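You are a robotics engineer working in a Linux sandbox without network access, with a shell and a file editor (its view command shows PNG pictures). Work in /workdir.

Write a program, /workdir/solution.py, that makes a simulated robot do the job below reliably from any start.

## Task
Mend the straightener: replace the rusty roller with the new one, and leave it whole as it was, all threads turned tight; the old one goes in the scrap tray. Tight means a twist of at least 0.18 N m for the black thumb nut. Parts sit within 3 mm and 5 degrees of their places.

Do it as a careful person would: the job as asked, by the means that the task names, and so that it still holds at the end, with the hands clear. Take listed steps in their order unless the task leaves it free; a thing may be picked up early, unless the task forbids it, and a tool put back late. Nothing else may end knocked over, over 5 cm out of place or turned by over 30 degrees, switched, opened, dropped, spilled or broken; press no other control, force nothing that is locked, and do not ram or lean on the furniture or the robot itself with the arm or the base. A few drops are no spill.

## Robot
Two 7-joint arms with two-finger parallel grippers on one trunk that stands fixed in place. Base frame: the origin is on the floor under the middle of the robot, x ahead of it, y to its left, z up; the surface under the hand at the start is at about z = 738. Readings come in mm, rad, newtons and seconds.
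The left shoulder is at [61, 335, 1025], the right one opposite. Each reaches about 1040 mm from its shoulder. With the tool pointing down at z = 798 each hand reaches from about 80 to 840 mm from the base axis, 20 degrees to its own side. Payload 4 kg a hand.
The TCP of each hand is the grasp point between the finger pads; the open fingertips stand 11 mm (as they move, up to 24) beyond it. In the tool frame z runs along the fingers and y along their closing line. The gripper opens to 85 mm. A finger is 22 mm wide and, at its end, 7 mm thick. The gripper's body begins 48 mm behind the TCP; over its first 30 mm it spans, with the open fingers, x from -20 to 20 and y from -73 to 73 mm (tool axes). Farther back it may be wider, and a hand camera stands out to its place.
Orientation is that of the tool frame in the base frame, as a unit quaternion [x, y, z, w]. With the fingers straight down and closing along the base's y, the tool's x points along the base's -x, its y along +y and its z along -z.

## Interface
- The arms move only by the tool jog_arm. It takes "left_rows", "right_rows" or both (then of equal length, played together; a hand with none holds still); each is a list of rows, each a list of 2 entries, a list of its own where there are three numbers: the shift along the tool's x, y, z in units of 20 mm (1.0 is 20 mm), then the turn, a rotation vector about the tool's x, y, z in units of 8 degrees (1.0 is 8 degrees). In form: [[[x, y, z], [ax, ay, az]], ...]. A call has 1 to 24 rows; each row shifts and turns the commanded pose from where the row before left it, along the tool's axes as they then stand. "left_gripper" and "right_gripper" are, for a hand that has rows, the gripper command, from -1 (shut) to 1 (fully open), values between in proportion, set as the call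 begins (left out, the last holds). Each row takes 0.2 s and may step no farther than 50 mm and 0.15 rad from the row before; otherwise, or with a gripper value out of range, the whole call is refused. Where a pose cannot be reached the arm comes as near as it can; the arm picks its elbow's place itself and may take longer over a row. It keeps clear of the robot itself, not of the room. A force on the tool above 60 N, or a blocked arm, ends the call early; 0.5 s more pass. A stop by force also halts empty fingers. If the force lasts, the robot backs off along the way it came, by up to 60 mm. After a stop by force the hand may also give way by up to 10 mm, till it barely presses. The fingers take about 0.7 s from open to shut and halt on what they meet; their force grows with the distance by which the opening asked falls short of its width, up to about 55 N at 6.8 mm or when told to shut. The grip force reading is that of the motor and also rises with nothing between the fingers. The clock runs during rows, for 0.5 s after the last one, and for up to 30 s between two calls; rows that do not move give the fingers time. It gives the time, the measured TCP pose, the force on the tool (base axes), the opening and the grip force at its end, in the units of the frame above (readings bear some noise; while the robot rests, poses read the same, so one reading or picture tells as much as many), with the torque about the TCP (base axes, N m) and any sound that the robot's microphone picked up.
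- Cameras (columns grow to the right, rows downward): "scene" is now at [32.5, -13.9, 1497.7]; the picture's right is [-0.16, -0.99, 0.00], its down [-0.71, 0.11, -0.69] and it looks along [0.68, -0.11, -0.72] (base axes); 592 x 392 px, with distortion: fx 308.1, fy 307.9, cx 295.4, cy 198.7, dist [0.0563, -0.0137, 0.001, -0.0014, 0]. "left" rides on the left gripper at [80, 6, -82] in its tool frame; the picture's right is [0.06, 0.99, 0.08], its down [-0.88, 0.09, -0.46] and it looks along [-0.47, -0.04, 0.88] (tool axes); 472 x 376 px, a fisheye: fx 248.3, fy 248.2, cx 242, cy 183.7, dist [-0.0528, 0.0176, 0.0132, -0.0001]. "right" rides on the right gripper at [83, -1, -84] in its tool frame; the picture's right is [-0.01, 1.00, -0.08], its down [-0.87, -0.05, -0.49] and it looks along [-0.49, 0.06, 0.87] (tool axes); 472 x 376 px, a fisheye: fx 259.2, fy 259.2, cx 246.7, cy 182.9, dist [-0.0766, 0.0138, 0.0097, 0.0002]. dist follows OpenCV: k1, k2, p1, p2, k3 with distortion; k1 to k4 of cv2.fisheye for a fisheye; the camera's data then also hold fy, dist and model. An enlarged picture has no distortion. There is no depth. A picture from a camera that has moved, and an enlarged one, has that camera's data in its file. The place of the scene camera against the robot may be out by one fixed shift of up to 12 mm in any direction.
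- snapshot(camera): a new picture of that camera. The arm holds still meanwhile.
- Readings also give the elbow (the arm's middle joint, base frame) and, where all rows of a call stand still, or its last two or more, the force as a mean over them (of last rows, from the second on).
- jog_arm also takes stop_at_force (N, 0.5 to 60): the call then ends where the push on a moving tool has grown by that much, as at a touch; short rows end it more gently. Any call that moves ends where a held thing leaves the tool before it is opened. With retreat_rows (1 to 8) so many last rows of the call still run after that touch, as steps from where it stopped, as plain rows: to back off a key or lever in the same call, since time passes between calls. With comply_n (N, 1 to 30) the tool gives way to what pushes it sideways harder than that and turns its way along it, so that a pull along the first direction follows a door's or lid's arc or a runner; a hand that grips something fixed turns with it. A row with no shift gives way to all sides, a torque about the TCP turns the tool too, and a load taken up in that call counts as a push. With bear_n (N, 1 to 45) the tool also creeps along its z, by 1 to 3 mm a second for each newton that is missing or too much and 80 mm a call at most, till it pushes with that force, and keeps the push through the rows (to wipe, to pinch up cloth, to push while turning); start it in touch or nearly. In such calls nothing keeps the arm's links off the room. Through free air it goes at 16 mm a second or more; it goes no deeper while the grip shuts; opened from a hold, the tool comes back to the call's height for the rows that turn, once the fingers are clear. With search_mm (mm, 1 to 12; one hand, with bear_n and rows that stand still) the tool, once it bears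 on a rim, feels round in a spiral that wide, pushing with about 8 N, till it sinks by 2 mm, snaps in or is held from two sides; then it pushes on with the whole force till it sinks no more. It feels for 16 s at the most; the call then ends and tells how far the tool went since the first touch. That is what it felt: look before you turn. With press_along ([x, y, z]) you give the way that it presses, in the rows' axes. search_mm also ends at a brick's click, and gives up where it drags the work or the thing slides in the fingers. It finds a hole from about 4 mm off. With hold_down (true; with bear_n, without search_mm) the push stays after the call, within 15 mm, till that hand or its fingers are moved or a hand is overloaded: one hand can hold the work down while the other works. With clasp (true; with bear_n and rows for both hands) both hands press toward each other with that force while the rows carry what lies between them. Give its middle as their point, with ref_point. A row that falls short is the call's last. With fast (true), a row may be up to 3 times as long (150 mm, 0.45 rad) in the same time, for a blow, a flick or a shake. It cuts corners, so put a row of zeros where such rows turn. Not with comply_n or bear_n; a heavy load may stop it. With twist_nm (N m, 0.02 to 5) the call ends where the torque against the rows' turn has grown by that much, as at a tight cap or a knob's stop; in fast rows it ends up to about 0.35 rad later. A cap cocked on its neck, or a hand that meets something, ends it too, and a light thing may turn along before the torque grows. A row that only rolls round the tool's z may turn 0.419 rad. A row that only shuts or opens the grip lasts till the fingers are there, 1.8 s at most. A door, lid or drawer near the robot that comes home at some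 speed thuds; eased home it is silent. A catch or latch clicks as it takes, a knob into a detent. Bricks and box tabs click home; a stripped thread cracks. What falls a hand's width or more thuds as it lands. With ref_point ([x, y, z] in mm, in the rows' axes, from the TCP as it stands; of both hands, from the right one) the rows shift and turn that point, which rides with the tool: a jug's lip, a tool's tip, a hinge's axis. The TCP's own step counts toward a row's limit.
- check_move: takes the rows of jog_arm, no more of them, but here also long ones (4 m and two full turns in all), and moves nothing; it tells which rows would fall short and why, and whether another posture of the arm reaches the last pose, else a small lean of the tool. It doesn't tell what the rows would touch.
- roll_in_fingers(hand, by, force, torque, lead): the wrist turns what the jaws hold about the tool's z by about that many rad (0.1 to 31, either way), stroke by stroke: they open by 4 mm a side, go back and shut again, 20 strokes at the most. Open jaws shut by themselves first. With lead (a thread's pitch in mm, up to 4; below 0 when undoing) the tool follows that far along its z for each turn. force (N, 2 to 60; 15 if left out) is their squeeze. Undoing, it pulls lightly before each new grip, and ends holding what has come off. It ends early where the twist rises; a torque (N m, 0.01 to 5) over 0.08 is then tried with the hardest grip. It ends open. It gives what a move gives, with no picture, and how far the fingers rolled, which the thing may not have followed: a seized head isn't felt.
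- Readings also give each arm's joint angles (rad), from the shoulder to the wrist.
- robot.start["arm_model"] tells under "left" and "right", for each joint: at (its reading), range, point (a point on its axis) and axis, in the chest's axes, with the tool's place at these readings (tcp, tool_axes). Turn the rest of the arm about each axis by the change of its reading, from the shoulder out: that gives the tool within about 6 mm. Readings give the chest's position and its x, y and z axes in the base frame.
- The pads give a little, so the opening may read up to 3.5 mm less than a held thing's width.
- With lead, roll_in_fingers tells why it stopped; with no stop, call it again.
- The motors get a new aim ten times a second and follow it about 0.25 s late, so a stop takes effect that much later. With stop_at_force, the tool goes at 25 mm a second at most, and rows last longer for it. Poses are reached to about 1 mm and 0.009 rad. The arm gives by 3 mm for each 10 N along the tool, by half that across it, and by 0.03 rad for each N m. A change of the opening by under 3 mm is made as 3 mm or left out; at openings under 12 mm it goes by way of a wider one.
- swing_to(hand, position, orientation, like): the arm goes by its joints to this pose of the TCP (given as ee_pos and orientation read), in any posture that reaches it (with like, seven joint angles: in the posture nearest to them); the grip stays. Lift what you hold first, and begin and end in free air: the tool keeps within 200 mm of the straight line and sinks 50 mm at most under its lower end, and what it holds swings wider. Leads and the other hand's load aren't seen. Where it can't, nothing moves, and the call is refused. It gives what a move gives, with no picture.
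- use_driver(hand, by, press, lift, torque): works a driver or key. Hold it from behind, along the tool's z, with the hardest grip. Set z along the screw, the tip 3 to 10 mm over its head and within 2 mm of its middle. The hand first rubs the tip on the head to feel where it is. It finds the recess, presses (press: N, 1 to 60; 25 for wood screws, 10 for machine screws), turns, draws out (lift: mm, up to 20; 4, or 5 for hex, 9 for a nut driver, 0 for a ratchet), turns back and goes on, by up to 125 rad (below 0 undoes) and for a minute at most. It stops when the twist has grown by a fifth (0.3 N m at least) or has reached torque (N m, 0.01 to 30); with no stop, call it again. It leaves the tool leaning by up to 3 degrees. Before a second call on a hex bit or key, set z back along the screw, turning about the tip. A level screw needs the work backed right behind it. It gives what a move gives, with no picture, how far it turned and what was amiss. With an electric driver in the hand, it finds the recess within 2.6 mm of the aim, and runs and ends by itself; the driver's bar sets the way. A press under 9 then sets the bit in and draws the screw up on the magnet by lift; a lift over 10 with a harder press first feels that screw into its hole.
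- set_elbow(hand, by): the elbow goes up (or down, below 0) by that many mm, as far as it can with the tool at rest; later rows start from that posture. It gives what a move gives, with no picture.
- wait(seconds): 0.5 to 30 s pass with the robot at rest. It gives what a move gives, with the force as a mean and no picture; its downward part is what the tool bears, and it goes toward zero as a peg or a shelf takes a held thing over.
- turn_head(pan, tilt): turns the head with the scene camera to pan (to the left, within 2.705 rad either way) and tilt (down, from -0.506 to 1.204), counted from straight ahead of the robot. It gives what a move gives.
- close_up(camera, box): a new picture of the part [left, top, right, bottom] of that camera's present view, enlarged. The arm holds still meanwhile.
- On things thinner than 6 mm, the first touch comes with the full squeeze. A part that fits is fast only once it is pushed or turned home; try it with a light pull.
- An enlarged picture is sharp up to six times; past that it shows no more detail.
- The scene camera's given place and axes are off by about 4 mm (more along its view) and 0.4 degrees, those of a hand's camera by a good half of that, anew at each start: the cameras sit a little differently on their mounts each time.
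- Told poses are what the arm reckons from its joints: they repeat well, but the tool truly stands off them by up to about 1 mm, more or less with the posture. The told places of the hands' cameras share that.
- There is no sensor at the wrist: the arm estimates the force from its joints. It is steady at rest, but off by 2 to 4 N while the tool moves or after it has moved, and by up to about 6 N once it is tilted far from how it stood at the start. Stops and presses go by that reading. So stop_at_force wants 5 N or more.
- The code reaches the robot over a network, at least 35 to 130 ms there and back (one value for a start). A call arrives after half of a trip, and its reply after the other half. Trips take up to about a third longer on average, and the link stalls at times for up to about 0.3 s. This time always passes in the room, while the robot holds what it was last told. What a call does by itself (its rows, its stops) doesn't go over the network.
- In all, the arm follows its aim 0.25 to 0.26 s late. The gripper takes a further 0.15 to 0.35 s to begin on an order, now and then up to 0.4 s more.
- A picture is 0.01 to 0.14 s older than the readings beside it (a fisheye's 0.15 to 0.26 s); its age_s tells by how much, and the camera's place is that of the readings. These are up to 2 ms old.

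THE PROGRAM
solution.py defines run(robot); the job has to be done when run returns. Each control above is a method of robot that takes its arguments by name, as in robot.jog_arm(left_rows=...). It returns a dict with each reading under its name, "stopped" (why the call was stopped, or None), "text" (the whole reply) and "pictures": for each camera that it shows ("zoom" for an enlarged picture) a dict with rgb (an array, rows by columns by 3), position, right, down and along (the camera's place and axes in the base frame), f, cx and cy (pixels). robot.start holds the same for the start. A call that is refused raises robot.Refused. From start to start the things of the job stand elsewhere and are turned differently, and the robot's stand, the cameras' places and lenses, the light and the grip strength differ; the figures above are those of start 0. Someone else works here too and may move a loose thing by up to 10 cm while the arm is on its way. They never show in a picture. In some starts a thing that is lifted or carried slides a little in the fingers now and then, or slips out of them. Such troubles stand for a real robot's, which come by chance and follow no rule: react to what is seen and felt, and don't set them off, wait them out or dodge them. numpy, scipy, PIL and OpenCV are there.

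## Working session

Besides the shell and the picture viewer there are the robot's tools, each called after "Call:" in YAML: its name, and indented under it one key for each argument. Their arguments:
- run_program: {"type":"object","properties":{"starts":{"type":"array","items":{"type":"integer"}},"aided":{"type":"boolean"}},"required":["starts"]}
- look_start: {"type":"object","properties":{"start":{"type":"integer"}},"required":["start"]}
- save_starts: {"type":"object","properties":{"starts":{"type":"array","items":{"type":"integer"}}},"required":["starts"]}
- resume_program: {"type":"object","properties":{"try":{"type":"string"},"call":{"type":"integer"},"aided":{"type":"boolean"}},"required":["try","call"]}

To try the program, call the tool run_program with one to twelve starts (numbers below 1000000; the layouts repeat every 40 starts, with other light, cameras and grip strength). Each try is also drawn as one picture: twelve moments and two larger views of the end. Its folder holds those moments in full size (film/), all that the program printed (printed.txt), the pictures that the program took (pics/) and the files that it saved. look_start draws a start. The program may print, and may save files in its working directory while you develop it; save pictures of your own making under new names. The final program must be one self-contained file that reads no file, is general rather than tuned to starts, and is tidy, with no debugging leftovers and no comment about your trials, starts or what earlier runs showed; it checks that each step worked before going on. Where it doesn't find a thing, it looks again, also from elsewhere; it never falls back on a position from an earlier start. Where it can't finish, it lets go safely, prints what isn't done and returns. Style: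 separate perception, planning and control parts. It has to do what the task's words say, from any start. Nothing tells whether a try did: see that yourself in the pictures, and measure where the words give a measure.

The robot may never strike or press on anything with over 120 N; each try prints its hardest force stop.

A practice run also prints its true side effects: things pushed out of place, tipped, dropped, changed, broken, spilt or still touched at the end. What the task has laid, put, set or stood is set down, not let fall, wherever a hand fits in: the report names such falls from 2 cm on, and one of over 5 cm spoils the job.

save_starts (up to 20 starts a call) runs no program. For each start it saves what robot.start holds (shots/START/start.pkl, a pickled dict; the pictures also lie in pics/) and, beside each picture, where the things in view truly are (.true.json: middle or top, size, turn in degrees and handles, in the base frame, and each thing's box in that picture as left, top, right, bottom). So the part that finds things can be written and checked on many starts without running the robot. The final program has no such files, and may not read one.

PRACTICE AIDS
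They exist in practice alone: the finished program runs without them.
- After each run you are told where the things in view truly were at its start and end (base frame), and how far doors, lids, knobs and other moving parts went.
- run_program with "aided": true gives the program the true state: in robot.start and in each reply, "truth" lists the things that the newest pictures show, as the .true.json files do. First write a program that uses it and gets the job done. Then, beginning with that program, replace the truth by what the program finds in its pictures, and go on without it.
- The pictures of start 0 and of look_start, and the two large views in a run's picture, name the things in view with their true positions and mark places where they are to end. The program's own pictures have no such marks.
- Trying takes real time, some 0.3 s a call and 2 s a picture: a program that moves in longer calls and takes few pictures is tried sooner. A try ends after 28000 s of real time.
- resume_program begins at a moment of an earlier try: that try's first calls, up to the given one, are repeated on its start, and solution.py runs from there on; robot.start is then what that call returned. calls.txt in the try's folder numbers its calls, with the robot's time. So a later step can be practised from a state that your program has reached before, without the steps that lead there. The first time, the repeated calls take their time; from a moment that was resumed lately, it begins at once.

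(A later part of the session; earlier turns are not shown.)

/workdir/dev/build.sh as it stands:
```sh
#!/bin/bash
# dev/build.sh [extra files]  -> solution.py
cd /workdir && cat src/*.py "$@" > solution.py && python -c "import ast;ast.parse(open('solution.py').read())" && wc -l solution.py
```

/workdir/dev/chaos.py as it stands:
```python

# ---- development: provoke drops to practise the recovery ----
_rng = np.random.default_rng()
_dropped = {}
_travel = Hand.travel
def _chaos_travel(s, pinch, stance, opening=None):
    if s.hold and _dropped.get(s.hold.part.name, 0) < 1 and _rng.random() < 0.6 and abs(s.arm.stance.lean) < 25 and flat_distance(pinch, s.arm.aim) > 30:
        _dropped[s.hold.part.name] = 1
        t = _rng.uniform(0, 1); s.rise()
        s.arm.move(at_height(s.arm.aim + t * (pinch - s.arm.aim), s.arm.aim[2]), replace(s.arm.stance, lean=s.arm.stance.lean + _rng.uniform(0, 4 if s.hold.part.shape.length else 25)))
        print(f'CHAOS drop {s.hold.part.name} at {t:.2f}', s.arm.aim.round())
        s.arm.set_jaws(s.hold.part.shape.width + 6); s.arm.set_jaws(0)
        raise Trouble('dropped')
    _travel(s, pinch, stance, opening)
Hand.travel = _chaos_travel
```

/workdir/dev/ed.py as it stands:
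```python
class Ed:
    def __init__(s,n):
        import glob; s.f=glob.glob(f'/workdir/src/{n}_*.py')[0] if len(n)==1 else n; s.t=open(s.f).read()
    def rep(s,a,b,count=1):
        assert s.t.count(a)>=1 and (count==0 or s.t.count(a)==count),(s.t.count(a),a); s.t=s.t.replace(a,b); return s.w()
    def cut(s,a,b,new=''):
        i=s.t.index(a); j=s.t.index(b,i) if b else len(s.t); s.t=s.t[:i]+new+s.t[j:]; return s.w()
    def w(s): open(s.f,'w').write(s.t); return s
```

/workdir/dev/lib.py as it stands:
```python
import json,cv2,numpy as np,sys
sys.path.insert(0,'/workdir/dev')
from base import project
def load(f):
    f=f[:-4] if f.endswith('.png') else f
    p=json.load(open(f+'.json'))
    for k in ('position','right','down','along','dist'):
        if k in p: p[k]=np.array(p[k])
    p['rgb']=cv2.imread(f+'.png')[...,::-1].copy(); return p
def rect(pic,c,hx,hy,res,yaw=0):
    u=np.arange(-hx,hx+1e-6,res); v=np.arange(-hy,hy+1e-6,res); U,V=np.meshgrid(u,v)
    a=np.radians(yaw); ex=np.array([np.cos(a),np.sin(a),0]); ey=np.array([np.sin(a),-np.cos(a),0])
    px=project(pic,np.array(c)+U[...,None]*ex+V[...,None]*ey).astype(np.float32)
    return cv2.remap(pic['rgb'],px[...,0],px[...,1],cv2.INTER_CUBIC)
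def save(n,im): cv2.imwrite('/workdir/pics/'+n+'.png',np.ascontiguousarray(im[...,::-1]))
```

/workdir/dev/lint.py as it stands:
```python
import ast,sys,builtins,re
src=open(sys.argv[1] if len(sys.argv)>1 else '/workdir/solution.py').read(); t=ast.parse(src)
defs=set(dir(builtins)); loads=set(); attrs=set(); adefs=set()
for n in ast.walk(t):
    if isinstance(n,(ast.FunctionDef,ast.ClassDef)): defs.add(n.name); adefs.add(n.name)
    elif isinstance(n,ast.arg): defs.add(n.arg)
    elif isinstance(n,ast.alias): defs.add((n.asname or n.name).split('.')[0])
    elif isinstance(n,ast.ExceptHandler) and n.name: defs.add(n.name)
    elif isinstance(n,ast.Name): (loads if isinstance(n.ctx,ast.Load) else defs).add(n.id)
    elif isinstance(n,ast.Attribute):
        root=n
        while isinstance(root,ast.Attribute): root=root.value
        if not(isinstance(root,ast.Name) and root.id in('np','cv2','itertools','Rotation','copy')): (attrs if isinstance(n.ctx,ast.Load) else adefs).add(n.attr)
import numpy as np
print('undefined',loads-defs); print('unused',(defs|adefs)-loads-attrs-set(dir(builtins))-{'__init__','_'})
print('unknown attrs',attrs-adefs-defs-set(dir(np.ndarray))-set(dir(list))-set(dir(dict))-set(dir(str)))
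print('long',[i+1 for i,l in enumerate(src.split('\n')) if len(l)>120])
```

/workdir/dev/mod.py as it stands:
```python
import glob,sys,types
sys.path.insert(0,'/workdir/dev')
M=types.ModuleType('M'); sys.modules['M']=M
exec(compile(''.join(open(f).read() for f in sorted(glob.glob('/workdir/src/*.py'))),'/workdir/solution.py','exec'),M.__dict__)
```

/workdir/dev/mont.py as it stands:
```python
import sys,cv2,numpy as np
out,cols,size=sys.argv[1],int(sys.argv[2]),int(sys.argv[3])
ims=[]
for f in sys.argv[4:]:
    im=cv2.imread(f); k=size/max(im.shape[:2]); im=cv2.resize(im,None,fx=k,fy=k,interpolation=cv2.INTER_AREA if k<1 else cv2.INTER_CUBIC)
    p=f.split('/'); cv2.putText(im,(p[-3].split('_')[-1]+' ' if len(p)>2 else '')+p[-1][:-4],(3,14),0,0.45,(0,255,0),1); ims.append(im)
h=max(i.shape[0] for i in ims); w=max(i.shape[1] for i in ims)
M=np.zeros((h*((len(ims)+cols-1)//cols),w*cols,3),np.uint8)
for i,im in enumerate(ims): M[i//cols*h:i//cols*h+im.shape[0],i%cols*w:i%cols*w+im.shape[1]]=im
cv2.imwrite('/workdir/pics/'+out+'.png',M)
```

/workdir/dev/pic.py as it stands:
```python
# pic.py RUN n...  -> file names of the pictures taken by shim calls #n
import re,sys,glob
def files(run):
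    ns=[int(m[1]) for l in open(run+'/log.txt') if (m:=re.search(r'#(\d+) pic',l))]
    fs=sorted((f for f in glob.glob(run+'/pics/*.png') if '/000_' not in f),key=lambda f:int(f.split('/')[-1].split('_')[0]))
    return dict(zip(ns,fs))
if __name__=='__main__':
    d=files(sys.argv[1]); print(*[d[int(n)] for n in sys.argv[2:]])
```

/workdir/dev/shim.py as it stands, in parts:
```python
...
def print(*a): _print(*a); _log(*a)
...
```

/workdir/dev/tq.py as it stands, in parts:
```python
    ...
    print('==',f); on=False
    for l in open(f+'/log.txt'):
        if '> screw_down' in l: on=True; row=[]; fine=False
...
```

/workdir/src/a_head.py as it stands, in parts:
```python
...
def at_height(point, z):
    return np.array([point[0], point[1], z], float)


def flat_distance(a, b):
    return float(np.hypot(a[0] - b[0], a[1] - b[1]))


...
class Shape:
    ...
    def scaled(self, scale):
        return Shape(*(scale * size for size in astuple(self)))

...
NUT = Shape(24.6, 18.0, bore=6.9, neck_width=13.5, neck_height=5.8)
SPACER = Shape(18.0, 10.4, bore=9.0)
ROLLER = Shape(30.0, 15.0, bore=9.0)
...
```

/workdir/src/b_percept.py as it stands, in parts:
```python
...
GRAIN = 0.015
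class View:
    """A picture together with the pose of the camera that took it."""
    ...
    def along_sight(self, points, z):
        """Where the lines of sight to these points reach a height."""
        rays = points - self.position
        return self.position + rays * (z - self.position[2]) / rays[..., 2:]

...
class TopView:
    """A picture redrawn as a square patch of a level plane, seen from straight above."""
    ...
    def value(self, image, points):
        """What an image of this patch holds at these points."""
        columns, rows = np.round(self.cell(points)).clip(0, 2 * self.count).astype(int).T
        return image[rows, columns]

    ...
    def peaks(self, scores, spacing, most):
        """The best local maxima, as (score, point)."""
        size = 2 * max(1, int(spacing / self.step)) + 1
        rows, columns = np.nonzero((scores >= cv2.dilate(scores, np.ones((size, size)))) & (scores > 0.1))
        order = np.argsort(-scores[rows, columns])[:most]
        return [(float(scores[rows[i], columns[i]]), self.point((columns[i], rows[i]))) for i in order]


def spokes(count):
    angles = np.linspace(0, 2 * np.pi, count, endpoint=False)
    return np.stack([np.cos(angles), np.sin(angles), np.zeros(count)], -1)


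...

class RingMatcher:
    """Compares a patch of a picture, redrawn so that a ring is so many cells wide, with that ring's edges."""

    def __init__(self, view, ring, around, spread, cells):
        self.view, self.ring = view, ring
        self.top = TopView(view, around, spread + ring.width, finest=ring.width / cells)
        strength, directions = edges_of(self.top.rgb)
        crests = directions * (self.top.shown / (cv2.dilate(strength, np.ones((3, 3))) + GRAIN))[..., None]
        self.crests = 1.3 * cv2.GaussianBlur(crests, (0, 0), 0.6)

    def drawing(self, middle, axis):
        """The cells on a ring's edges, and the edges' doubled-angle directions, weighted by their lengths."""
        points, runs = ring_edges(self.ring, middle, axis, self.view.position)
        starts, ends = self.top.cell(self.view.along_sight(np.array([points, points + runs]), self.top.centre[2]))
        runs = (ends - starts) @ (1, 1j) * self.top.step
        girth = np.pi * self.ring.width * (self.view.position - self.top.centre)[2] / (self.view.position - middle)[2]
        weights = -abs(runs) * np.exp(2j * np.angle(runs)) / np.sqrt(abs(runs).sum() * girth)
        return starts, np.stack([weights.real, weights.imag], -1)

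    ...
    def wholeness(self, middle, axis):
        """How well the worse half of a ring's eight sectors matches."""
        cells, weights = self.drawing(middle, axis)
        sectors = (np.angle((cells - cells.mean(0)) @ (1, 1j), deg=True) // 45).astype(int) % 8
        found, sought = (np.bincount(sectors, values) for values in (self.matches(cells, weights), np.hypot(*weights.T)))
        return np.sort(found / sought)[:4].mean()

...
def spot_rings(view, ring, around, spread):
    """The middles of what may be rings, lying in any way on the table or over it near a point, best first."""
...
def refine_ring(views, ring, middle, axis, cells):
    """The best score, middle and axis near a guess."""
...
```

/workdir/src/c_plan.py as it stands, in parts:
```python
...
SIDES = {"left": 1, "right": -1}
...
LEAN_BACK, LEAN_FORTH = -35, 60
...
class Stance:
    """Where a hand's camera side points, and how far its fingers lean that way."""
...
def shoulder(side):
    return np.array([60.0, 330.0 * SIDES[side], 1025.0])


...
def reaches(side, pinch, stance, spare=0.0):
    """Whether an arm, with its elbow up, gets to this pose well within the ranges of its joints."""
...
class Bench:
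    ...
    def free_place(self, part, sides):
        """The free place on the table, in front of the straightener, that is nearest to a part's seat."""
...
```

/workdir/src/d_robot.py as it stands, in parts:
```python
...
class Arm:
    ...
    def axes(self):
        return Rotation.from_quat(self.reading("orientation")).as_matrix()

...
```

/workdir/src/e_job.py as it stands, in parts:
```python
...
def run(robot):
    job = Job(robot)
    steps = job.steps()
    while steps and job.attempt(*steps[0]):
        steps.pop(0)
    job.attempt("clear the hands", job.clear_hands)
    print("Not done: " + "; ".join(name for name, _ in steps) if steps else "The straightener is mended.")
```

Call:
run_program:
  starts: [8,9,10,12]
  aided: true

```text
start 8: the program ran to its end; ended at 496 s after 276 calls; force stops 0; side effects: none; picture: runs/019_start8/film.png
truly, at the start (base frame, mm): roller middle [765.0, -178.0, 754.0], turned 103.0 degrees; roller middle [652.0, -184.0, 784.0], turned -105.0 degrees; roller middle [638.0, -235.0, 784.0], turned -105.0 degrees; yellow top plate middle [658.0, -213.0, 807.0], turned -105.0 degrees; black thumb nut middle [679.0, -134.0, 822.0], turned 128.0 degrees; black thumb nut middle [638.0, -291.0, 821.0], turned -105.0 degrees; scrap top [803.0, 0.0, 751.0], turned -131.0 degrees
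truly, at the end (base frame, mm): roller middle [671.0, -216.0, 784.0], turned -105.0 degrees; roller middle [658.0, -267.0, 784.0], turned -105.0 degrees; roller middle [652.0, -184.0, 784.0], turned -105.0 degrees; brass spacer middle [652.0, -184.0, 796.0], turned -105.0 degrees; roller middle [638.0, -235.0, 784.0], turned -105.0 degrees; brass spacer middle [638.0, -235.0, 796.0], turned -105.0 degrees; yellow top plate middle [658.0, -213.0, 807.0], turned -105.0 degrees; black thumb nut middle [471.0, -80.0, 755.0], turned -77.0 degrees; black thumb nut middle [638.0, -291.0, 821.0], turned -105.0 degrees; rusty roller middle [685.0, -165.0, 784.0], turned -105.0 degrees; scrap top [803.0, 0.0, 751.0], turned -131.0 degrees; scrap tray middle [803.0, 0.0, 762.0], turned -131.0 degrees
CHAOS drop
ready 271.6
CHAOS drop
ready 321.8
CHAOS drop
ready 375.9
CHAOS drop
ready 495.9

start 9: the program ran to its end; ended at 404 s after 232 calls; force stops 0; side effects: st nut0 was dropped, not set down; picture: runs/019_start9/film.png
truly, at the start (base frame, mm): roller middle [608.0, -468.0, 749.0], turned 180.0 degrees; roller middle [628.0, -164.0, 784.0], turned -99.0 degrees; roller middle [618.0, -224.0, 784.0], turned -99.0 degrees; brass spacer middle [618.0, -224.0, 798.0], turned -99.0 degrees; yellow top plate middle [638.0, -197.0, 810.0], turned -99.0 degrees; black thumb nut middle [653.0, -105.0, 826.0], turned -99.0 degrees; black thumb nut middle [624.0, -288.0, 826.0], turned -99.0 degrees; scrap top [591.0, 110.0, 745.0], turned -78.0 degrees; scrap tray middle [591.0, 110.0, 755.0], turned -78.0 degrees
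truly, at the end (base frame, mm): roller middle [663.0, -139.0, 784.0], turned -99.0 degrees; roller middle [654.0, -199.0, 784.0], turned -99.0 degrees; roller middle [608.0, -468.0, 749.0], turned 180.0 degrees; roller middle [628.0, -164.0, 784.0], turned -99.0 degrees; brass spacer middle [628.0, -164.0, 798.0], turned -99.0 degrees; roller middle [618.0, -224.0, 784.0], turned -99.0 degrees; brass spacer middle [618.0, -224.0, 798.0], turned -99.0 degrees; yellow top plate middle [638.0, -197.0, 810.0], turned -99.0 degrees; black thumb nut middle [449.0, -69.0, 751.0], turned -56.0 degrees; black thumb nut middle [624.0, -288.0, 826.0], turned -99.0 degrees; scrap top [591.0, 110.0, 745.0], turned -78.0 degrees; scrap tray middle [591.0, 110.0, 755.0], turned -78.0 degrees
CHAOS drop
ready 231.8
CHAOS drop
ready 307.7
CHAOS drop
ready 356.6
CHAOS drop
ready 404.3

start 10: the program ran to its end; ended at 870 s after 448 calls; force stops 0; side effects: none; picture: runs/019_start10/film.png
truly, at the start (base frame, mm): roller middle [643.0, -232.0, 741.0], turned 94.0 degrees; roller middle [682.0, -44.0, 773.0], turned -94.0 degrees; roller middle [678.0, -100.0, 773.0], turned -94.0 degrees; brass spacer middle [678.0, -100.0, 786.0], turned -94.0 degrees; yellow top plate middle [694.0, -73.0, 798.0], turned -94.0 degrees; black thumb nut middle [700.0, 13.0, 812.0], turned -94.0 degrees; black thumb nut middle [689.0, -159.0, 814.0], turned 129.0 degrees; scrap top [676.0, 172.0, 738.0], turned -110.0 degrees; scrap tray middle [676.0, 172.0, 749.0], turned -110.0 degrees
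truly, at the end (base frame, mm): roller middle [643.0, -232.0, 741.0], turned 94.0 degrees; roller middle [682.0, -44.0, 773.0], turned -94.0 degrees; brass spacer middle [682.0, -44.0, 786.0], turned -94.0 degrees; roller middle [678.0, -100.0, 773.0], turned -94.0 degrees; brass spacer middle [678.0, -100.0, 786.0], turned -94.0 degrees; yellow top plate middle [694.0, -73.0, 798.0], turned -94.0 degrees; black thumb nut middle [481.0, 29.0, 746.0], turned 180.0 degrees; black thumb nut middle [689.0, -159.0, 814.0], turned 129.0 degrees; scrap top [676.0, 172.0, 738.0], turned -110.0 degrees
CHAOS drop
ready 305.1
CHAOS drop
ready 355.1
CHAOS drop
ready 405.3
CHAOS drop
TROUBLE the first thumb nut is not seen

start 12: the program ran to its end; ended at 428 s after 247 calls; force stops 0; side effects: none; picture: runs/019_start12/film.png
truly, at the start (base frame, mm): roller middle [688.0, -130.0, 777.0], turned -76.0 degrees; roller middle [580.0, -188.0, 745.0], turned -168.0 degrees; yellow top plate middle [708.0, -153.0, 801.0], turned -76.0 degrees; black thumb nut middle [688.0, -71.0, 815.0], turned -76.0 degrees; black thumb nut middle [728.0, -234.0, 816.0], turned 145.0 degrees; rusty roller middle [701.0, -183.0, 777.0], turned -76.0 degrees; scrap top [629.0, 59.0, 742.0], turned -52.0 degrees; scrap tray middle [629.0, 59.0, 752.0], turned -52.0 degrees
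truly, at the end (base frame, mm): roller middle [709.0, -97.0, 777.0], turned -76.0 degrees; roller middle [722.0, -150.0, 777.0], turned -76.0 degrees; roller middle [688.0, -130.0, 777.0], turned -76.0 degrees; brass spacer middle [688.0, -130.0, 789.0], turned -76.0 degrees; roller middle [580.0, -188.0, 745.0], turned -168.0 degrees; brass spacer middle [701.0, -183.0, 789.0], turned -76.0 degrees; yellow top plate middle [708.0, -153.0, 801.0], turned -76.0 degrees; black thumb nut middle [489.0, -107.0, 747.0], turned 173.0 degrees; black thumb nut middle [728.0, -234.0, 816.0], turned 145.0 degrees; rusty roller middle [701.0, -183.0, 777.0], turned -76.0 degrees; scrap top [629.0, 59.0, 742.0], turned -52.0 degrees; scrap tray middle [629.0, 59.0, 752.0], turned -52.0 degrees
CHAOS drop
ready 257.0
CHAOS drop
ready 314.5
CHAOS drop
ready 370.1
CHAOS drop
ready 427.6
```

```bash
cd /workdir && cat > dev/rec.py <<'E'
# rec.py RUN : the recovery story
import sys,re,ast
for run in sys.argv[1:]:
    print('==',run); w=[]; last={}; nn=0; part=''
    for l in open(run+'/log.txt'):
        l=l.strip()
        if m:=re.match(r'#(\d+) pic',l): n=m[1]
        if 'TRUTH' in l:
            for t in ast.literal_eval('['+l.split('TRUTH')[1].replace(') (','),(')+']'): last[t[0]]=t[1:]
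        if l.startswith('> search'): part={'nut':'black thumb nut','spacer':'brass spacer','plate':'yellow top plate'}.get(l.split()[-1],'rusty roller' if 'rusty' in l else 'roller'); nn=0
        if l.startswith('= wholeness'): w.append(l.split('-> ')[1][:4])
        if l.startswith('= fit_part'):
            nn+=1
            if nn<5 or 'None (' not in l: print('  #'+n,'fit',nn,l.split('-> ')[1].split(' (')[0],w,'true',last.get(part))
            w=[]
        if l.startswith(('CHAOS','While','TROUBLE','Not done','The str')): print(l[:150])
        if l.startswith('> stand_aside'): sa=2
        if l.startswith(('> take ','> set_down')) and globals().get('sa',0)>0: sa-=1; print('      ',l.split()[1],l.split()[2],l.split()[-1],end='\n' if sa==0 else '')
E
python dev/rec.py runs/019_start*
```

```text
== runs/019_start10
CHAOS drop
  #142 fit 1 P([493.69  30.22 733.57],None) ['0.51', '0.53'] true ((494.0, 30.0, 743.0), -66.0, 0)
CHAOS drop
  #174 fit 1 P([496.98  33.27 733.57],None) ['0.53', '0.52'] true ((497.0, 33.0, 743.0), -50.0, 0)
CHAOS drop
  #207 fit 1 P([502.    30.68 733.57],None) ['0.51', '0.53'] true ((502.0, 30.0, 743.0), -110.0, 0)
CHAOS drop
  #239 fit 1 P([536.14  47.88 751.6 ],None,tilt 180 to -180) ['0.56', '0.57'] true ((537.0, 48.0, 743.0), -19.0, 180)
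       take right S(-7,-25)       set_down right S(90,42)
  #264 fit 1 None ['-0.0', '0.28'] true ((481.0, 29.0, 746.0), 180.0, 90)
  #270 fit 2 None ['-0.0', '0.27'] true ((481.0, 29.0, 746.0), 180.0, 90)
  #280 fit 3 None ['0.19', '0.17'] true ((481.0, 29.0, 746.0), 180.0, 90)
  #286 fit 4 None ['0.23', '0.21'] true ((481.0, 29.0, 746.0), 180.0, 90)
TROUBLE the first thumb nut is not seen
== runs/019_start12
CHAOS drop
  #124 fit 1 None ['0.20', '0.17'] true ((480.0, -117.0, 747.0), 128.0, 0)
  #130 fit 2 P([ 481.05 -115.67  738.24],None) ['0.57', '0.57'] true ((480.0, -117.0, 747.0), 128.0, 0)
CHAOS drop
  #163 fit 1 None ['0.19', '0.17'] true ((482.0, -111.0, 747.0), -167.0, 0)
  #169 fit 2 P([ 483.01 -109.96  738.24],None) ['0.59', '0.57'] true ((482.0, -111.0, 747.0), -167.0, 0)
CHAOS drop
  #200 fit 1 None ['0.17', '0.05'] true ((485.0, -111.0, 747.0), 153.0, 0)
  #206 fit 2 P([ 485.79 -109.9   738.24],None) ['0.61', '0.56'] true ((485.0, -111.0, 747.0), 153.0, 0)
CHAOS drop
  #238 fit 1 None ['0.15', '0.08'] true ((489.0, -107.0, 747.0), 173.0, 0)
  #244 fit 2 P([ 490.07 -106.15  738.24],None) ['0.58', '0.58'] true ((489.0, -107.0, 747.0), 173.0, 0)
== runs/019_start8
CHAOS drop
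  #99 fit 1 P([504.71 -66.92 764.14],None,tilt 180 to -180) ['0.58', '0.65'] true ((504.0, -68.0, 755.0), 36.0, 180)
       take right S(31,-10)       set_down right S(-90,56)
  #125 fit 1 P([473.17 -65.24 751.89],None,tilt 47 to -104) ['0.51', '0.72'] true ((470.0, -72.0, 757.0), 86.0, 47)
       take right S(76,15)       set_down right S(90,-32)
CHAOS drop
  #170 fit 1 P([476.25 -79.65 747.23],None) ['0.59', '0.67'] true ((475.0, -81.0, 755.0), 82.0, 0)
CHAOS drop
  #203 fit 1 P([478.15 -83.19 747.23],None) ['0.58', '0.65'] true ((477.0, -84.0, 755.0), -21.0, 0)
CHAOS drop
  #235 fit 1 P([512.35 -73.83 764.14],None,tilt 180 to -180) ['0.58', '0.64'] true ((477.0, -84.0, 755.0), -21.0, 0)
       take right S(30,-10)       set_down right S(-90,56)
  #261 fit 1 P([472.7  -64.66 751.97],None,tilt 47 to -106) ['0.56', '0.71'] true ((470.0, -72.0, 757.0), -90.0, 47)
       take right S(74,15)       set_down right S(90,-32)
== runs/019_start9
CHAOS drop
  #119 fit 1 P([438.16 -66.43 741.15],None) ['0.63', '0.65'] true ((438.0, -67.0, 751.0), -98.0, 0)
CHAOS drop
  #152 fit 1 P([447.99 -70.34 754.62],None,tilt 91 to -21) ['0.52', '0.49'] true ((457.0, -74.0, 755.0), -111.0, 90)
       take right S(-21,-30)       set_down right S(90,33)
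CHAOS drop
  #197 fit 1 P([447.63 -71.46 741.15],None) ['0.62', '0.63'] true ((447.0, -72.0, 751.0), -107.0, 0)
CHAOS drop
  #229 fit 1 P([448.28 -69.43 741.15],None) ['0.63', '0.61'] true ((449.0, -69.0, 751.0), -56.0, 0)
```

```bash
cd /workdir && grep -n -A30 "#25[0-9] pic" runs/019_start10/log.txt | grep -E "pic|fit_ring" | cut -c1-170 | head -12; python dev/mont.py t 4 400 $(python dev/pic.py runs/019_start10 255 258 264) $(python dev/pic.py runs/019_start12 118)
```

```text
402:   #254 pic right [199, 79, 298, 179] TRUTH ('black thumb nut', (481.0, 29.0, 746.0), 180.0, 90)
407:   #257 pic right [145, 32, 340, 227] 
410-   #261 pic left [259, 95, 338, 174] 
412-   #264 pic left [169, 91, 248, 169] 
415-    = fit_ring [view,view] nut [328.64, 99.53, 745.58] 733.57 -> None (4.3s)
418-   #267 pic left [259, 96, 338, 175] 
420-   #270 pic left [168, 92, 247, 170] 
423-    = fit_ring [view,view] nut [326.6, 74.04, 745.58] 733.57 -> None (4.2s)
427-   #274 pic right [146, 38, 341, 233] 
429-   #277 pic right [254, 94, 333, 172] 
431-   #280 pic right [155, 100, 233, 179] 
434-    = fit_ring [view,view] nut [651.95, -232.19, 807.58] 733.57 -> None (4.1s)Traceback (most recent call last):
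  File "/workdir/dev/pic.py", line 8, in <module>
    d=files(sys.argv[1]); print(*[d[int(n)] for n in sys.argv[2:]])
                                  ~^^^^^^^^
KeyError: 255
```

View /workdir/pics/t.png

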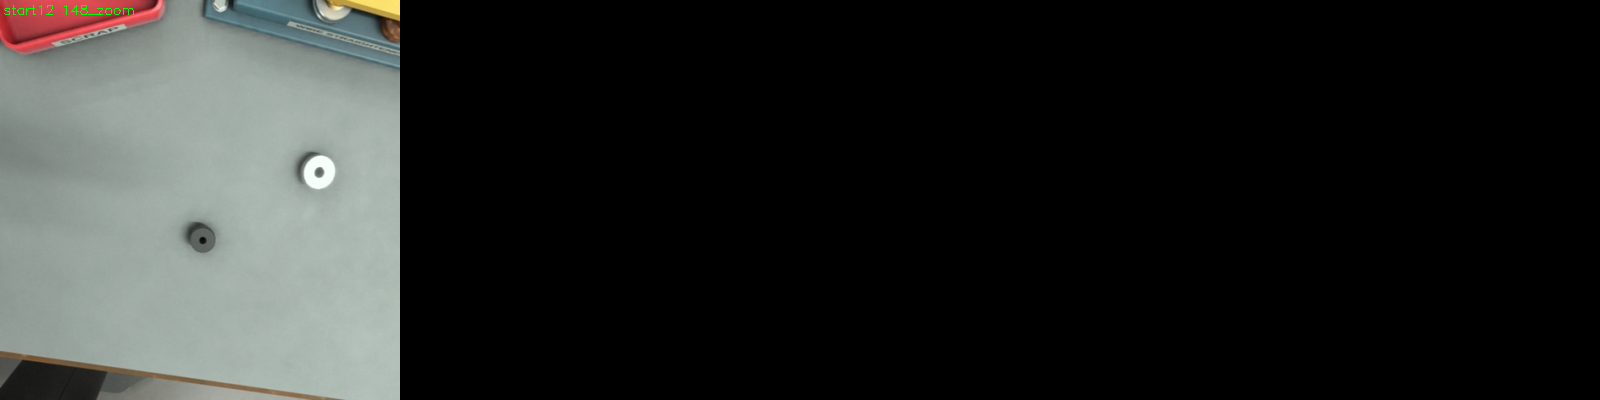

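```bash
cd /workdir && python dev/mont.py t 4 400 $(python dev/pic.py runs/019_start10 254 257 264) $(python dev/pic.py runs/019_start9 152); cat > /tmp/t3.py <<'E'
from mod import M
from M import *
from lib import load,save
from pic import files
np.set_printoptions(precision=2,suppress=True)
v=View(load(files('runs/019_start10')[257])); 
op=TopView.peaks
def pk(s,*a):
    r=op(s,*a); print([(round(sc,2),p[:2].round()) for sc,p in r[:8]]); return r
TopView.peaks=pk
spot_rings(v,NUT,np.array([485,28,733.6]),170)
for h,l in ((-7,-35),(31,-35),(-21,-35),(90,60),(-90,60),(90,56)):
    print(h,l,[reaches('right',np.array([x,y,z]),Stance(h,l)) for x,y in ((536,48),(485,28),(470,-80),(448,-70)) for z in (750,860)])
E
dev/py /tmp/t3.py
```

```text
[(0.83, array([327.,  99.])), (0.81, array([329., 128.])), (0.8, array([482.,  34.])), (0.76, array([325.,  73.])), (0.75, array([664., -14.])), (0.75, array([320., -12.])), (0.72, array([324.,  45.])), (0.71, array([323.,  27.]))]
-7 -35 [False, False, np.True_, np.True_, np.True_, np.True_, np.True_, np.True_]
31 -35 [False, False, False, False, np.True_, np.True_, np.True_, np.True_]
-21 -35 [np.True_, False, np.True_, np.True_, np.True_, np.True_, np.True_, np.True_]
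90 60 [np.False_, np.True_, np.False_, np.False_, np.False_, np.False_, np.False_, np.False_]
-90 60 [False, False, False, False, np.True_, np.True_, np.False_, np.False_]
90 56 [np.False_, np.True_, np.False_, np.True_, np.False_, np.False_, np.False_, np.False_]
```

View /workdir/pics/t.png

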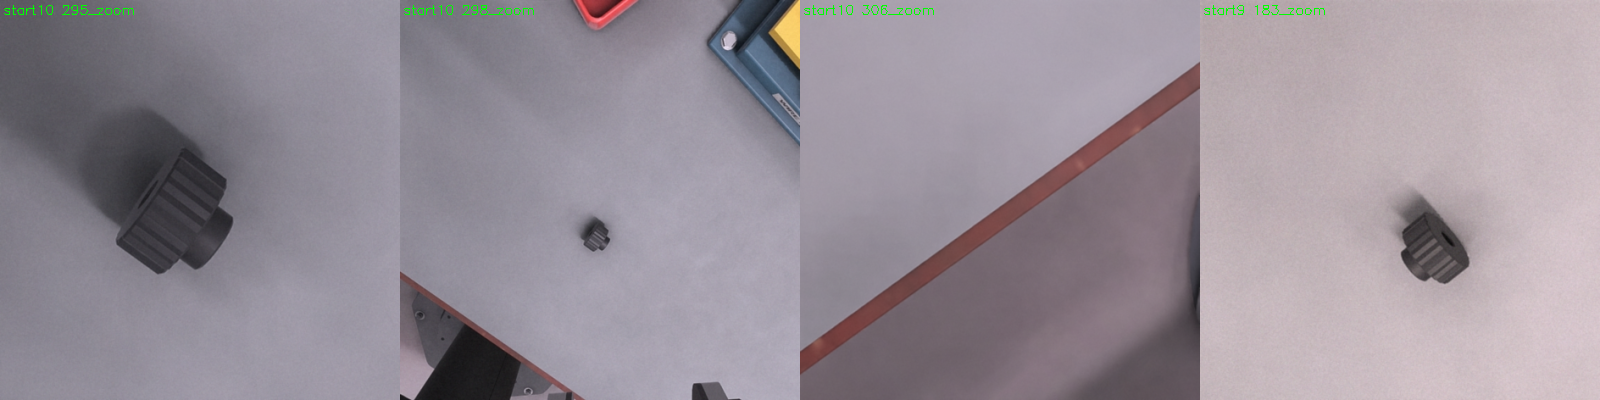

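```bash
cd /workdir && dev/py - <<'E'
from ed import Ed
b=Ed('b')
b.cut('''    return [view.along_sight(point, poses[''','def fit_ring','''    guesses = []
    for _, point in matcher.top.peaks(best, ring.width / 2, 40):
        z, axis = poses[matcher.top.value(choice, point)]
        score, middle, axis = refine_ring([view], ring, view.along_sight(point, z), axis, 28)
        if -30 < middle[2] - around[2] < 100:
            guesses.append((score * RingMatcher(view, ring, middle, 0, 28).wholeness(middle, axis), middle))
    return [(merit, middle) for merit, middle in sorted(guesses, key=lambda guess: -guess[0]) if merit > 0.2]


''')
b.rep("wholeness > 0.5","wholeness > 0.38")
E
cat > dev/evspot.py <<'E'
from mod import M
from M import *
from lib import load,save
from pic import files
import time,re,sys,ast
from multiprocessing import Pool
np.set_printoptions(precision=0,suppress=True)
SH={'black thumb nut':NUT,'brass spacer':SPACER,'roller':ROLLER,'rusty roller':ROLLER}
def cases(run,most):
    F=files(run); L=open(run+'/log.txt').read().split('\n'); T=[]; out=[]; part=None; last={}
    for l in L:
        if 'TRUTH' in l: T+=ast.literal_eval('['+l.split('TRUTH')[1].replace(') (','),(')+']')
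    nuts=[np.array(t[1]) for t in T if t[0]=='black thumb nut'][:2]; k=np.linalg.norm(nuts[0]-nuts[1])/172; tz=nuts[0][2]-79.5*k
    for l in L:
        l=l.strip()
        if l.startswith(('> search','> locate')): part=next((v for w,v in (('nut','black thumb nut'),('spacer','brass spacer'),('rusty','rusty roller'),('new','roller')) if w in l),None); c=0
        if 'TRUTH' in l:
            for t in ast.literal_eval('['+l.split('TRUTH')[1].replace(') (','),(')+']'):
                if t[1][2]<tz+28: last[t[0]]=t[1:]
        if (m:=re.match(r'#(\d+) pic (left|right) (\[.*?\])',l)) and part in last:
            b=eval(m[3]); f=F[int(m[1])]
            if b[2]-b[0]>130 and c<most:
                v=View(load(f)); ray=v.axes@[(v.rgb.shape[1]/2-v.picture['cx'])/v.picture['f'],(v.rgb.shape[0]/2-v.picture['cy'])/v.picture['f'],1]; a=v.along_sight(v.position+ray,tz)
                if v.position[2]>tz+390 and flat_distance(a,last[part][0])<165: c+=1; out.append((run[5:],m[1],f,part,k,a,last[part]))
    return out
def ev(c):
    run,n,f,part,k,a,t=c; v=View(load(f)); t0=time.time(); r=spot_rings(v,SH[part].scaled(k),a,170)
    return f'{run} {n} {part[-6:]} tilt {t[2]} %.0fs '%(time.time()-t0)+' '.join('%.2f(%d)%s'%(sc,p[2]-a[2],'*' if flat_distance(v.along_sight(p,t[0][2]),t[0])<9 else '') for sc,p in r[:7])
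if __name__=='__main__':
    C=[c for r in sys.argv[2:] for c in cases(r,int(sys.argv[1]))]
    for s in Pool(2).imap(ev,C): print(s)
E
dev/py dev/evspot.py 2 runs/019_start* runs/017_start{8,10,12,14,16}
```

```text
019_start10 136 mb nut tilt 0 8s 0.69(12)* 0.31(75) 0.20(12)
019_start10 168 mb nut tilt 0 7s 0.75(10)* 0.28(75) 0.26(12)
019_start10 201 mb nut tilt 0 7s 0.71(43)* 0.30(75) 0.30(74) 0.20(72)
019_start10 233 mb nut tilt 180 8s 0.84(22)* 0.29(73) 0.25(14) 0.22(74) 0.21(44)
019_start10 257 mb nut tilt 90 7s 0.32(72) 0.29(44)* 0.22(70)
019_start10 319 mb nut tilt 90 7s 0.38(6) 0.33(44) 0.31(72)* 0.28(48)
019_start12 118 mb nut tilt 0 7s 1.28(73) 0.85(32)*
019_start12 157 mb nut tilt 0 7s 1.26(74) 0.88(33)*
019_start12 194 mb nut tilt 0 8s 1.30(69) 0.84(31)* 0.42(46)
019_start12 232 mb nut tilt 0 7s 1.09(72) 0.88(31)* 0.43(44) 0.23(71) 0.22(13)
019_start8 93 mb nut tilt 180 7s 0.55(47)* 0.51(72) 0.25(40)
019_start8 119 mb nut tilt 47 7s 0.54(43)* 0.53(74) 0.37(44) 0.24(8)
019_start8 164 mb nut tilt 0 7s 0.79(32)* 0.33(44) 0.26(4)
019_start8 197 mb nut tilt 0 8s 0.81(32)* 0.27(11) 0.23(72)
019_start8 229 mb nut tilt 0 7s 0.52(45) 0.38(63) 0.38(63) 0.28(11) 0.26(73)
019_start8 255 mb nut tilt 47 8s 0.62(12)* 0.35(65) 0.21(7)
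019_start9 113 mb nut tilt 0 7s 0.68(43)* 0.49(71) 0.29(48) 0.25(64) 0.21(45) 0.20(75)
019_start9 146 mb nut tilt 90 7s 0.44(70) 0.35(12)* 0.25(13) 0.23(49) 0.21(48) 0.20(15)
019_start9 191 mb nut tilt 0 7s 0.76(7)* 0.49(76) 0.29(12) 0.25(73)
019_start9 223 mb nut tilt 0 8s 0.74(3) 0.46(70) 0.28(72) 0.25(35)
017_start8 315 mb nut tilt 118 7s 0.52(76) 0.45(74)* 0.28(11) 0.28(14) 0.24(9)
017_start8 340 mb nut tilt 118 8s 0.25(11) 0.25(12) 0.22(3) 0.21(44)*
017_start8 373 mb nut tilt 118 7s 0.39(74)* 0.32(67) 0.26(75) 0.22(13) 0.22(72)
017_start8 404 mb nut tilt 118 8s 0.31(20) 0.30(74)* 0.29(9) 0.26(11) 0.26(9) 0.24(9) 0.24(13)
017_start8 437 mb nut tilt 118 7s 0.44(74)* 0.41(77) 0.37(43) 0.26(10) 0.20(12)
017_start8 468 mb nut tilt 118 8s 0.32(13) 0.31(72)* 0.29(10) 0.28(10) 0.25(11) 0.23(15)
017_start8 501 mb nut tilt 118 7s 0.52(71) 0.50(76)* 0.41(65) 0.26(11)
017_start8 529 mb nut tilt 118 7s 0.42(73)* 0.30(49) 0.30(10) 0.24(7) 0.23(9) 0.22(10) 0.22(10)
017_start10 184 roller tilt 0 4s 1.27(-3)* 0.65(48) 0.39(46) 0.38(40) 0.27(78) 0.26(9) 0.22(10)
017_start10 206 spacer tilt 0 6s 1.13(7)* 1.06(42) 0.93(42) 0.36(7) 0.34(40) 0.24(70) 0.23(41)
017_start10 222 spacer tilt 0 6s 0.57(39)*
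017_start10 249 spacer tilt 0 6s 1.12(7)* 1.02(41) 0.91(43) 0.52(38) 0.35(7) 0.31(41) 0.27(70)
017_start10 265 spacer tilt 0 6s 0.59(39)* 0.25(11) 0.22(66)
017_start10 292 spacer tilt 0 6s 1.16(7)* 1.07(41) 0.95(43) 0.33(9) 0.32(39) 0.30(39) 0.25(40)
017_start10 311 spacer tilt 0 7s 0.57(37)*
017_start10 338 spacer tilt 0 6s 1.09(8)* 1.07(41) 0.93(41) 0.37(33) 0.36(8) 0.32(39) 0.27(90)
017_start10 354 spacer tilt 0 7s 0.64(15)*
017_start12 181 roller tilt 0 4s 0.73(8)* 0.59(3) 0.48(8)
017_start14 166 roller tilt 0 4s 0.72(2)* 0.51(13) 0.40(77) 0.35(27) 0.33(77) 0.33(72) 0.33(78)
017_start16 142 roller tilt 0 5s 0.92(72)* 0.41(9) 0.40(75) 0.32(72) 0.31(73) 0.25(38) 0.23(71)
```

```bash
cd /workdir && dev/py - <<'E'
from ed import Ed
b=Ed('b')
b.cut('''        crests = directions * (self.top.shown''','    def drawing','''        around = np.sum(directions * cv2.GaussianBlur(directions, (0, 0), P[0]), -1) / (strength + 1e-6) ** 2
        sharpness = (1 - around).clip(0, 1) * self.top.shown / (cv2.dilate(strength, np.ones((3, 3))) + GRAIN * P[1])
        self.crests = 1.8 * cv2.GaussianBlur(directions * sharpness[..., None], (0, 0), 0.6)

''')
b.rep("class RingMatcher:","import os\nP = eval(os.environ.get('P', '(3,1)'))\n\n\nclass RingMatcher:")
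e=Ed('/workdir/dev/evspot.py')
e.cut("    return f'{run}",None,'''    ok=[flat_distance(v.along_sight(p,t[0][2]),t[0])<9 for sc,p in r]
    return max([sc for (sc,p),o in zip(r,ok) if o],default=0), ok.index(True) if any(ok) else 9, f'{run} {n} {part[-6:]} tilt {t[2]} %.0fs '%(time.time()-t0)+' '.join('%.2f(%d)%s'%(sc,p[2]-a[2],'*'*int(o)) for (sc,p),o in zip(r[:5],ok))
if __name__=='__main__':
    C=[c for r in sys.argv[2:] for c in cases(r,int(sys.argv[1]))]
    if 'SEL' in os.environ: C=[c for c in C if c[1] in os.environ['SEL'].split()]
    for s in Pool(2).imap(ev,C): print(s[2])
''')
e.rep("import time,re","import os,time,re")
E
export SEL="136 257 319 118 93 119 146 315 340 404 468 222 181 166 142"; for p in "(3,1)" "(2,6)"; do echo $p; P=$p dev/py dev/evspot.py 2 runs/019_start* runs/017_start{8,10,12,14,16}; done
```

```text
(3,1)
019_start10 136 mb nut tilt 0 8s 0.73(9)*
019_start10 257 mb nut tilt 90 8s 0.24(43)*
019_start10 319 mb nut tilt 90 7s 0.27(42)*
019_start12 118 mb nut tilt 0 8s 1.24(73) 0.67(11)*
019_start8 93 mb nut tilt 180 7s 0.61(19)*
019_start8 119 mb nut tilt 47 7s 0.41(11)*
019_start9 146 mb nut tilt 90 8s 0.35(12)* 0.33(71) 0.21(11) 0.21(10)
017_start8 315 mb nut tilt 118 7s 0.21(7)
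017_start8 340 mb nut tilt 118 8s 0.25(11)* 0.22(10) 0.20(10)
017_start8 404 mb nut tilt 118 7s 0.27(14)* 0.25(10) 0.24(13) 0.23(13)
017_start8 468 mb nut tilt 118 8s 0.26(14)* 0.24(9) 0.24(18) 0.23(10)
017_start10 222 spacer tilt 0 7s 0.40(38)*
017_start12 181 roller tilt 0 4s 1.05(-9)* 0.31(4)
017_start14 166 roller tilt 0 4s 0.56(6)* 0.35(9) 0.25(33) 0.21(44)
017_start16 142 roller tilt 0 5s 0.53(3)* 0.24(-10) 0.22(44)
(2,6)
019_start10 136 mb nut tilt 0 6s 0.41(11)*
019_start10 257 mb nut tilt 90 6s 
019_start10 319 mb nut tilt 90 6s 
019_start12 118 mb nut tilt 0 6s 0.75(72) 0.29(10)*
019_start8 93 mb nut tilt 180 6s 0.39(20)*
019_start8 119 mb nut tilt 47 6s 0.25(11)*
019_start9 146 mb nut tilt 90 6s 0.22(17)* 0.22(68)
017_start8 315 mb nut tilt 118 6s 
017_start8 340 mb nut tilt 118 7s 
017_start8 404 mb nut tilt 118 7s 
017_start8 468 mb nut tilt 118 7s 
017_start10 222 spacer tilt 0 7s 0.22(40)*
017_start12 181 roller tilt 0 4s 0.48(6)*
017_start14 166 roller tilt 0 5s 0.34(6)*
017_start16 142 roller tilt 0 5s 0.38(1)*
```

```bash
cd /workdir && dev/py - <<'E'
from ed import Ed
b=Ed('b')
b.rep("import os\nP = eval(os.environ.get('P', '(3,1)'))\n\n\n","")
b.rep("P[0]","3").rep(" * P[1]","")
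b.rep('''    def peaks(self''','''    def blob_scores(self, width):
        """For each cell, the least by which a patch of this width differs from its surroundings, up to 1."""
        image = cv2.GaussianBlur(np.log(self.rgb + 20), (0, 0), 0.15 * width / self.step)
        shifts = np.round(spokes(12)[:, :2] * 0.85 * width / self.step).astype(int)
        return np.min([np.linalg.norm(image - np.roll(image, shift, (0, 1)), axis=-1) for shift in shifts], 0).clip(0, 1)

    def peaks(self''')
b.cut('''    guesses = []
    for _, point in matcher.top.peaks''','def fit_ring','''    guesses, blobs = [], 0.4 * matcher.top.blob_scores(ring.width)
    for _, point in matcher.top.peaks(best + blobs, ring.width / 2, 25):
        z, axis = poses[matcher.top.value(choice, point)]
        score, middle, axis = refine_ring([view], ring, view.along_sight(point, z), axis, 28)
        wholeness = RingMatcher(view, ring, middle, 0, 28).wholeness(middle, axis)
        guesses.append((score * wholeness + matcher.top.value(blobs, point), middle))
    return [(merit, middle) for merit, middle in sorted(guesses, key=lambda guess: -guess[0]) if merit > 0.2]


''')
E
dev/py dev/evspot.py 2 runs/019_start* runs/017_start{8,10,12,14,16} | awk 'NR%4!=2 || /tilt (9|1)/'
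```

```text
019_start10 136 mb nut tilt 0 6s 0.99(9)* 0.26(9) 0.22(14) 0.21(12)
019_start10 201 mb nut tilt 0 6s 0.98(10)* 0.40(44) 0.40(12) 0.28(71) 0.28(12)
019_start10 233 mb nut tilt 180 6s 1.06(21)* 0.36(20) 0.28(8) 0.27(69) 0.23(11)
019_start10 257 mb nut tilt 90 6s 0.58(44)* 0.25(8) 0.21(0)
019_start10 319 mb nut tilt 90 6s 0.62(42)* 0.26(49) 0.23(74) 0.21(45)
019_start12 118 mb nut tilt 0 6s 1.25(73) 1.07(11)* 0.30(8) 0.29(74) 0.25(11)
019_start12 157 mb nut tilt 0 7s 1.25(72) 1.07(11)* 0.37(16) 0.31(69) 0.21(16)
019_start12 194 mb nut tilt 0 6s 1.19(72) 1.00(32)* 0.31(68) 0.27(11) 0.22(41)
019_start8 93 mb nut tilt 180 6s 1.01(19)* 0.37(74) 0.31(11) 0.30(25) 0.27(43)
019_start8 119 mb nut tilt 47 6s 0.81(11)* 0.44(8) 0.40(9) 0.31(11) 0.28(72)
019_start8 164 mb nut tilt 0 6s 1.16(9)* 0.37(9) 0.33(75) 0.32(12) 0.27(11)
019_start8 229 mb nut tilt 0 7s 1.05(20) 0.47(14) 0.35(77) 0.35(140) 0.27(15)
019_start8 255 mb nut tilt 47 6s 0.80(12)* 0.32(6) 0.28(44) 0.26(11) 0.25(13)
019_start9 113 mb nut tilt 0 6s 1.11(7)* 0.47(11) 0.43(11) 0.35(75) 0.31(76)
019_start9 146 mb nut tilt 90 6s 0.69(11)* 0.42(10) 0.36(13) 0.34(71) 0.32(17)
019_start9 191 mb nut tilt 0 6s 1.20(6)* 0.47(12) 0.43(8) 0.34(73) 0.33(74)
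019_start9 223 mb nut tilt 0 6s 1.16(8) 0.55(13) 0.32(75) 0.31(25) 0.27(74)
017_start8 315 mb nut tilt 118 6s 0.63(12)* 0.39(9) 0.39(7) 0.33(11) 0.29(44)
017_start8 340 mb nut tilt 118 6s 0.65(13)* 0.50(6) 0.32(12) 0.30(10) 0.29(10)
017_start8 373 mb nut tilt 118 6s 0.64(12)* 0.32(75) 0.29(12) 0.29(10) 0.26(11)
017_start8 404 mb nut tilt 118 6s 0.67(14)* 0.50(4) 0.40(38) 0.34(9) 0.31(13)
017_start8 437 mb nut tilt 118 6s 0.64(12)* 0.30(74) 0.29(11) 0.29(12) 0.27(73)
017_start8 468 mb nut tilt 118 6s 0.70(13)* 0.51(5) 0.37(16) 0.31(9) 0.29(18)
017_start8 501 mb nut tilt 118 6s 0.67(12)* 0.32(79) 0.29(11) 0.26(11) 0.25(11)
017_start8 529 mb nut tilt 118 6s 0.63(14)* 0.51(5) 0.43(10) 0.35(11) 0.31(11)
017_start10 184 roller tilt 0 4s 1.18(6)* 0.50(41) 0.47(50) 0.39(46) 0.37(34)
017_start10 222 spacer tilt 0 6s 0.74(38)* 0.40(6) 0.37(70) 0.36(4) 0.36(16)
017_start10 249 spacer tilt 0 5s 1.00(7)* 0.55(41) 0.53(8) 0.49(41) 0.46(71)
017_start10 265 spacer tilt 0 6s 0.76(37)* 0.53(11) 0.45(73) 0.40(9) 0.37(11)
017_start10 311 spacer tilt 0 5s 0.75(39)* 0.54(9) 0.40(10) 0.37(72) 0.36(9)
017_start10 338 spacer tilt 0 5s 1.00(7)* 0.58(41) 0.54(9) 0.48(41) 0.47(39)
017_start10 354 spacer tilt 0 5s 0.74(40)* 0.58(9) 0.44(73) 0.40(10) 0.36(11)
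017_start14 166 roller tilt 0 3s 0.58(6)* 0.33(12) 0.33(11) 0.31(40) 0.30(47)
017_start16 142 roller tilt 0 3s 0.49(11)* 0.46(16) 0.39(7) 0.35(13) 0.32(-10)
```

```bash
cd /workdir && dev/py - <<'E'
from ed import Ed
b=Ed('b')
b.rep("return [(merit, middle) for merit, middle in sorted(guesses, key=lambda guess: -guess[0]) if merit > 0.2]","return [middle for merit, middle in sorted(guesses, key=lambda guess: -guess[0]) if merit > 0.3]")
c=Ed('c')
c.rep('''    sideways = (90 if spot.yaw is None else spot.yaw) + np.array([0, 180])
    grips = []
    for lean, heading, last in itertools.product(sorted(range(LEAN_BACK, LEAN_FORTH + 1, 5), key=abs), tilts, sideways):''','''    ends = [spot.yaw, spot.yaw + 180] if spot.yaw is not None else [None] if share else [90, -90]
    grips = []
    for lean, heading, end in itertools.product(sorted(range(LEAN_BACK, LEAN_FORTH + 1, 5), key=abs), tilts, ends):''')
c.rep("Stance(last, lean + turn)","Stance(end, lean + turn)")
c.rep('''    def free_place(self, part, sides):
        """The free place on the table, in front of the straightener, that is nearest to a part's seat."""''','''    def free_place(self, part, near, sides):
        """A free place on the table that these hands reach, in front of a point of the straightener."""''')
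c.rep("wanted = at_height(part.seat.foot,","wanted = at_height(near,")
e=Ed('e')
e.rep("free_place(part, SIDES if","free_place(part, part.seat.foot, SIDES if")
e.rep('''        spot = self.bench.free_place(part, SIDES)
''','''        near = min(self.bench.studs, key=lambda stud: flat_distance(stud, shoulder(hand.side)))
        spot = self.bench.free_place(part, near, SIDES)
''')
E
dev/build.sh; python dev/lint.py; dev/build.sh dev/shim.py dev/chaos.py
```

```text
1537 solution.py
undefined set()
unused {'run'}
unknown attrs {'apply', 'snapshot', 'jog_arm', 'swing_to', 'fun', 'turn_head', 'as_rotvec', 'Refused', 'close_up', 'as_matrix', 'wait'}
long [245, 466, 683, 1315, 1387]
1622 solution.py
```

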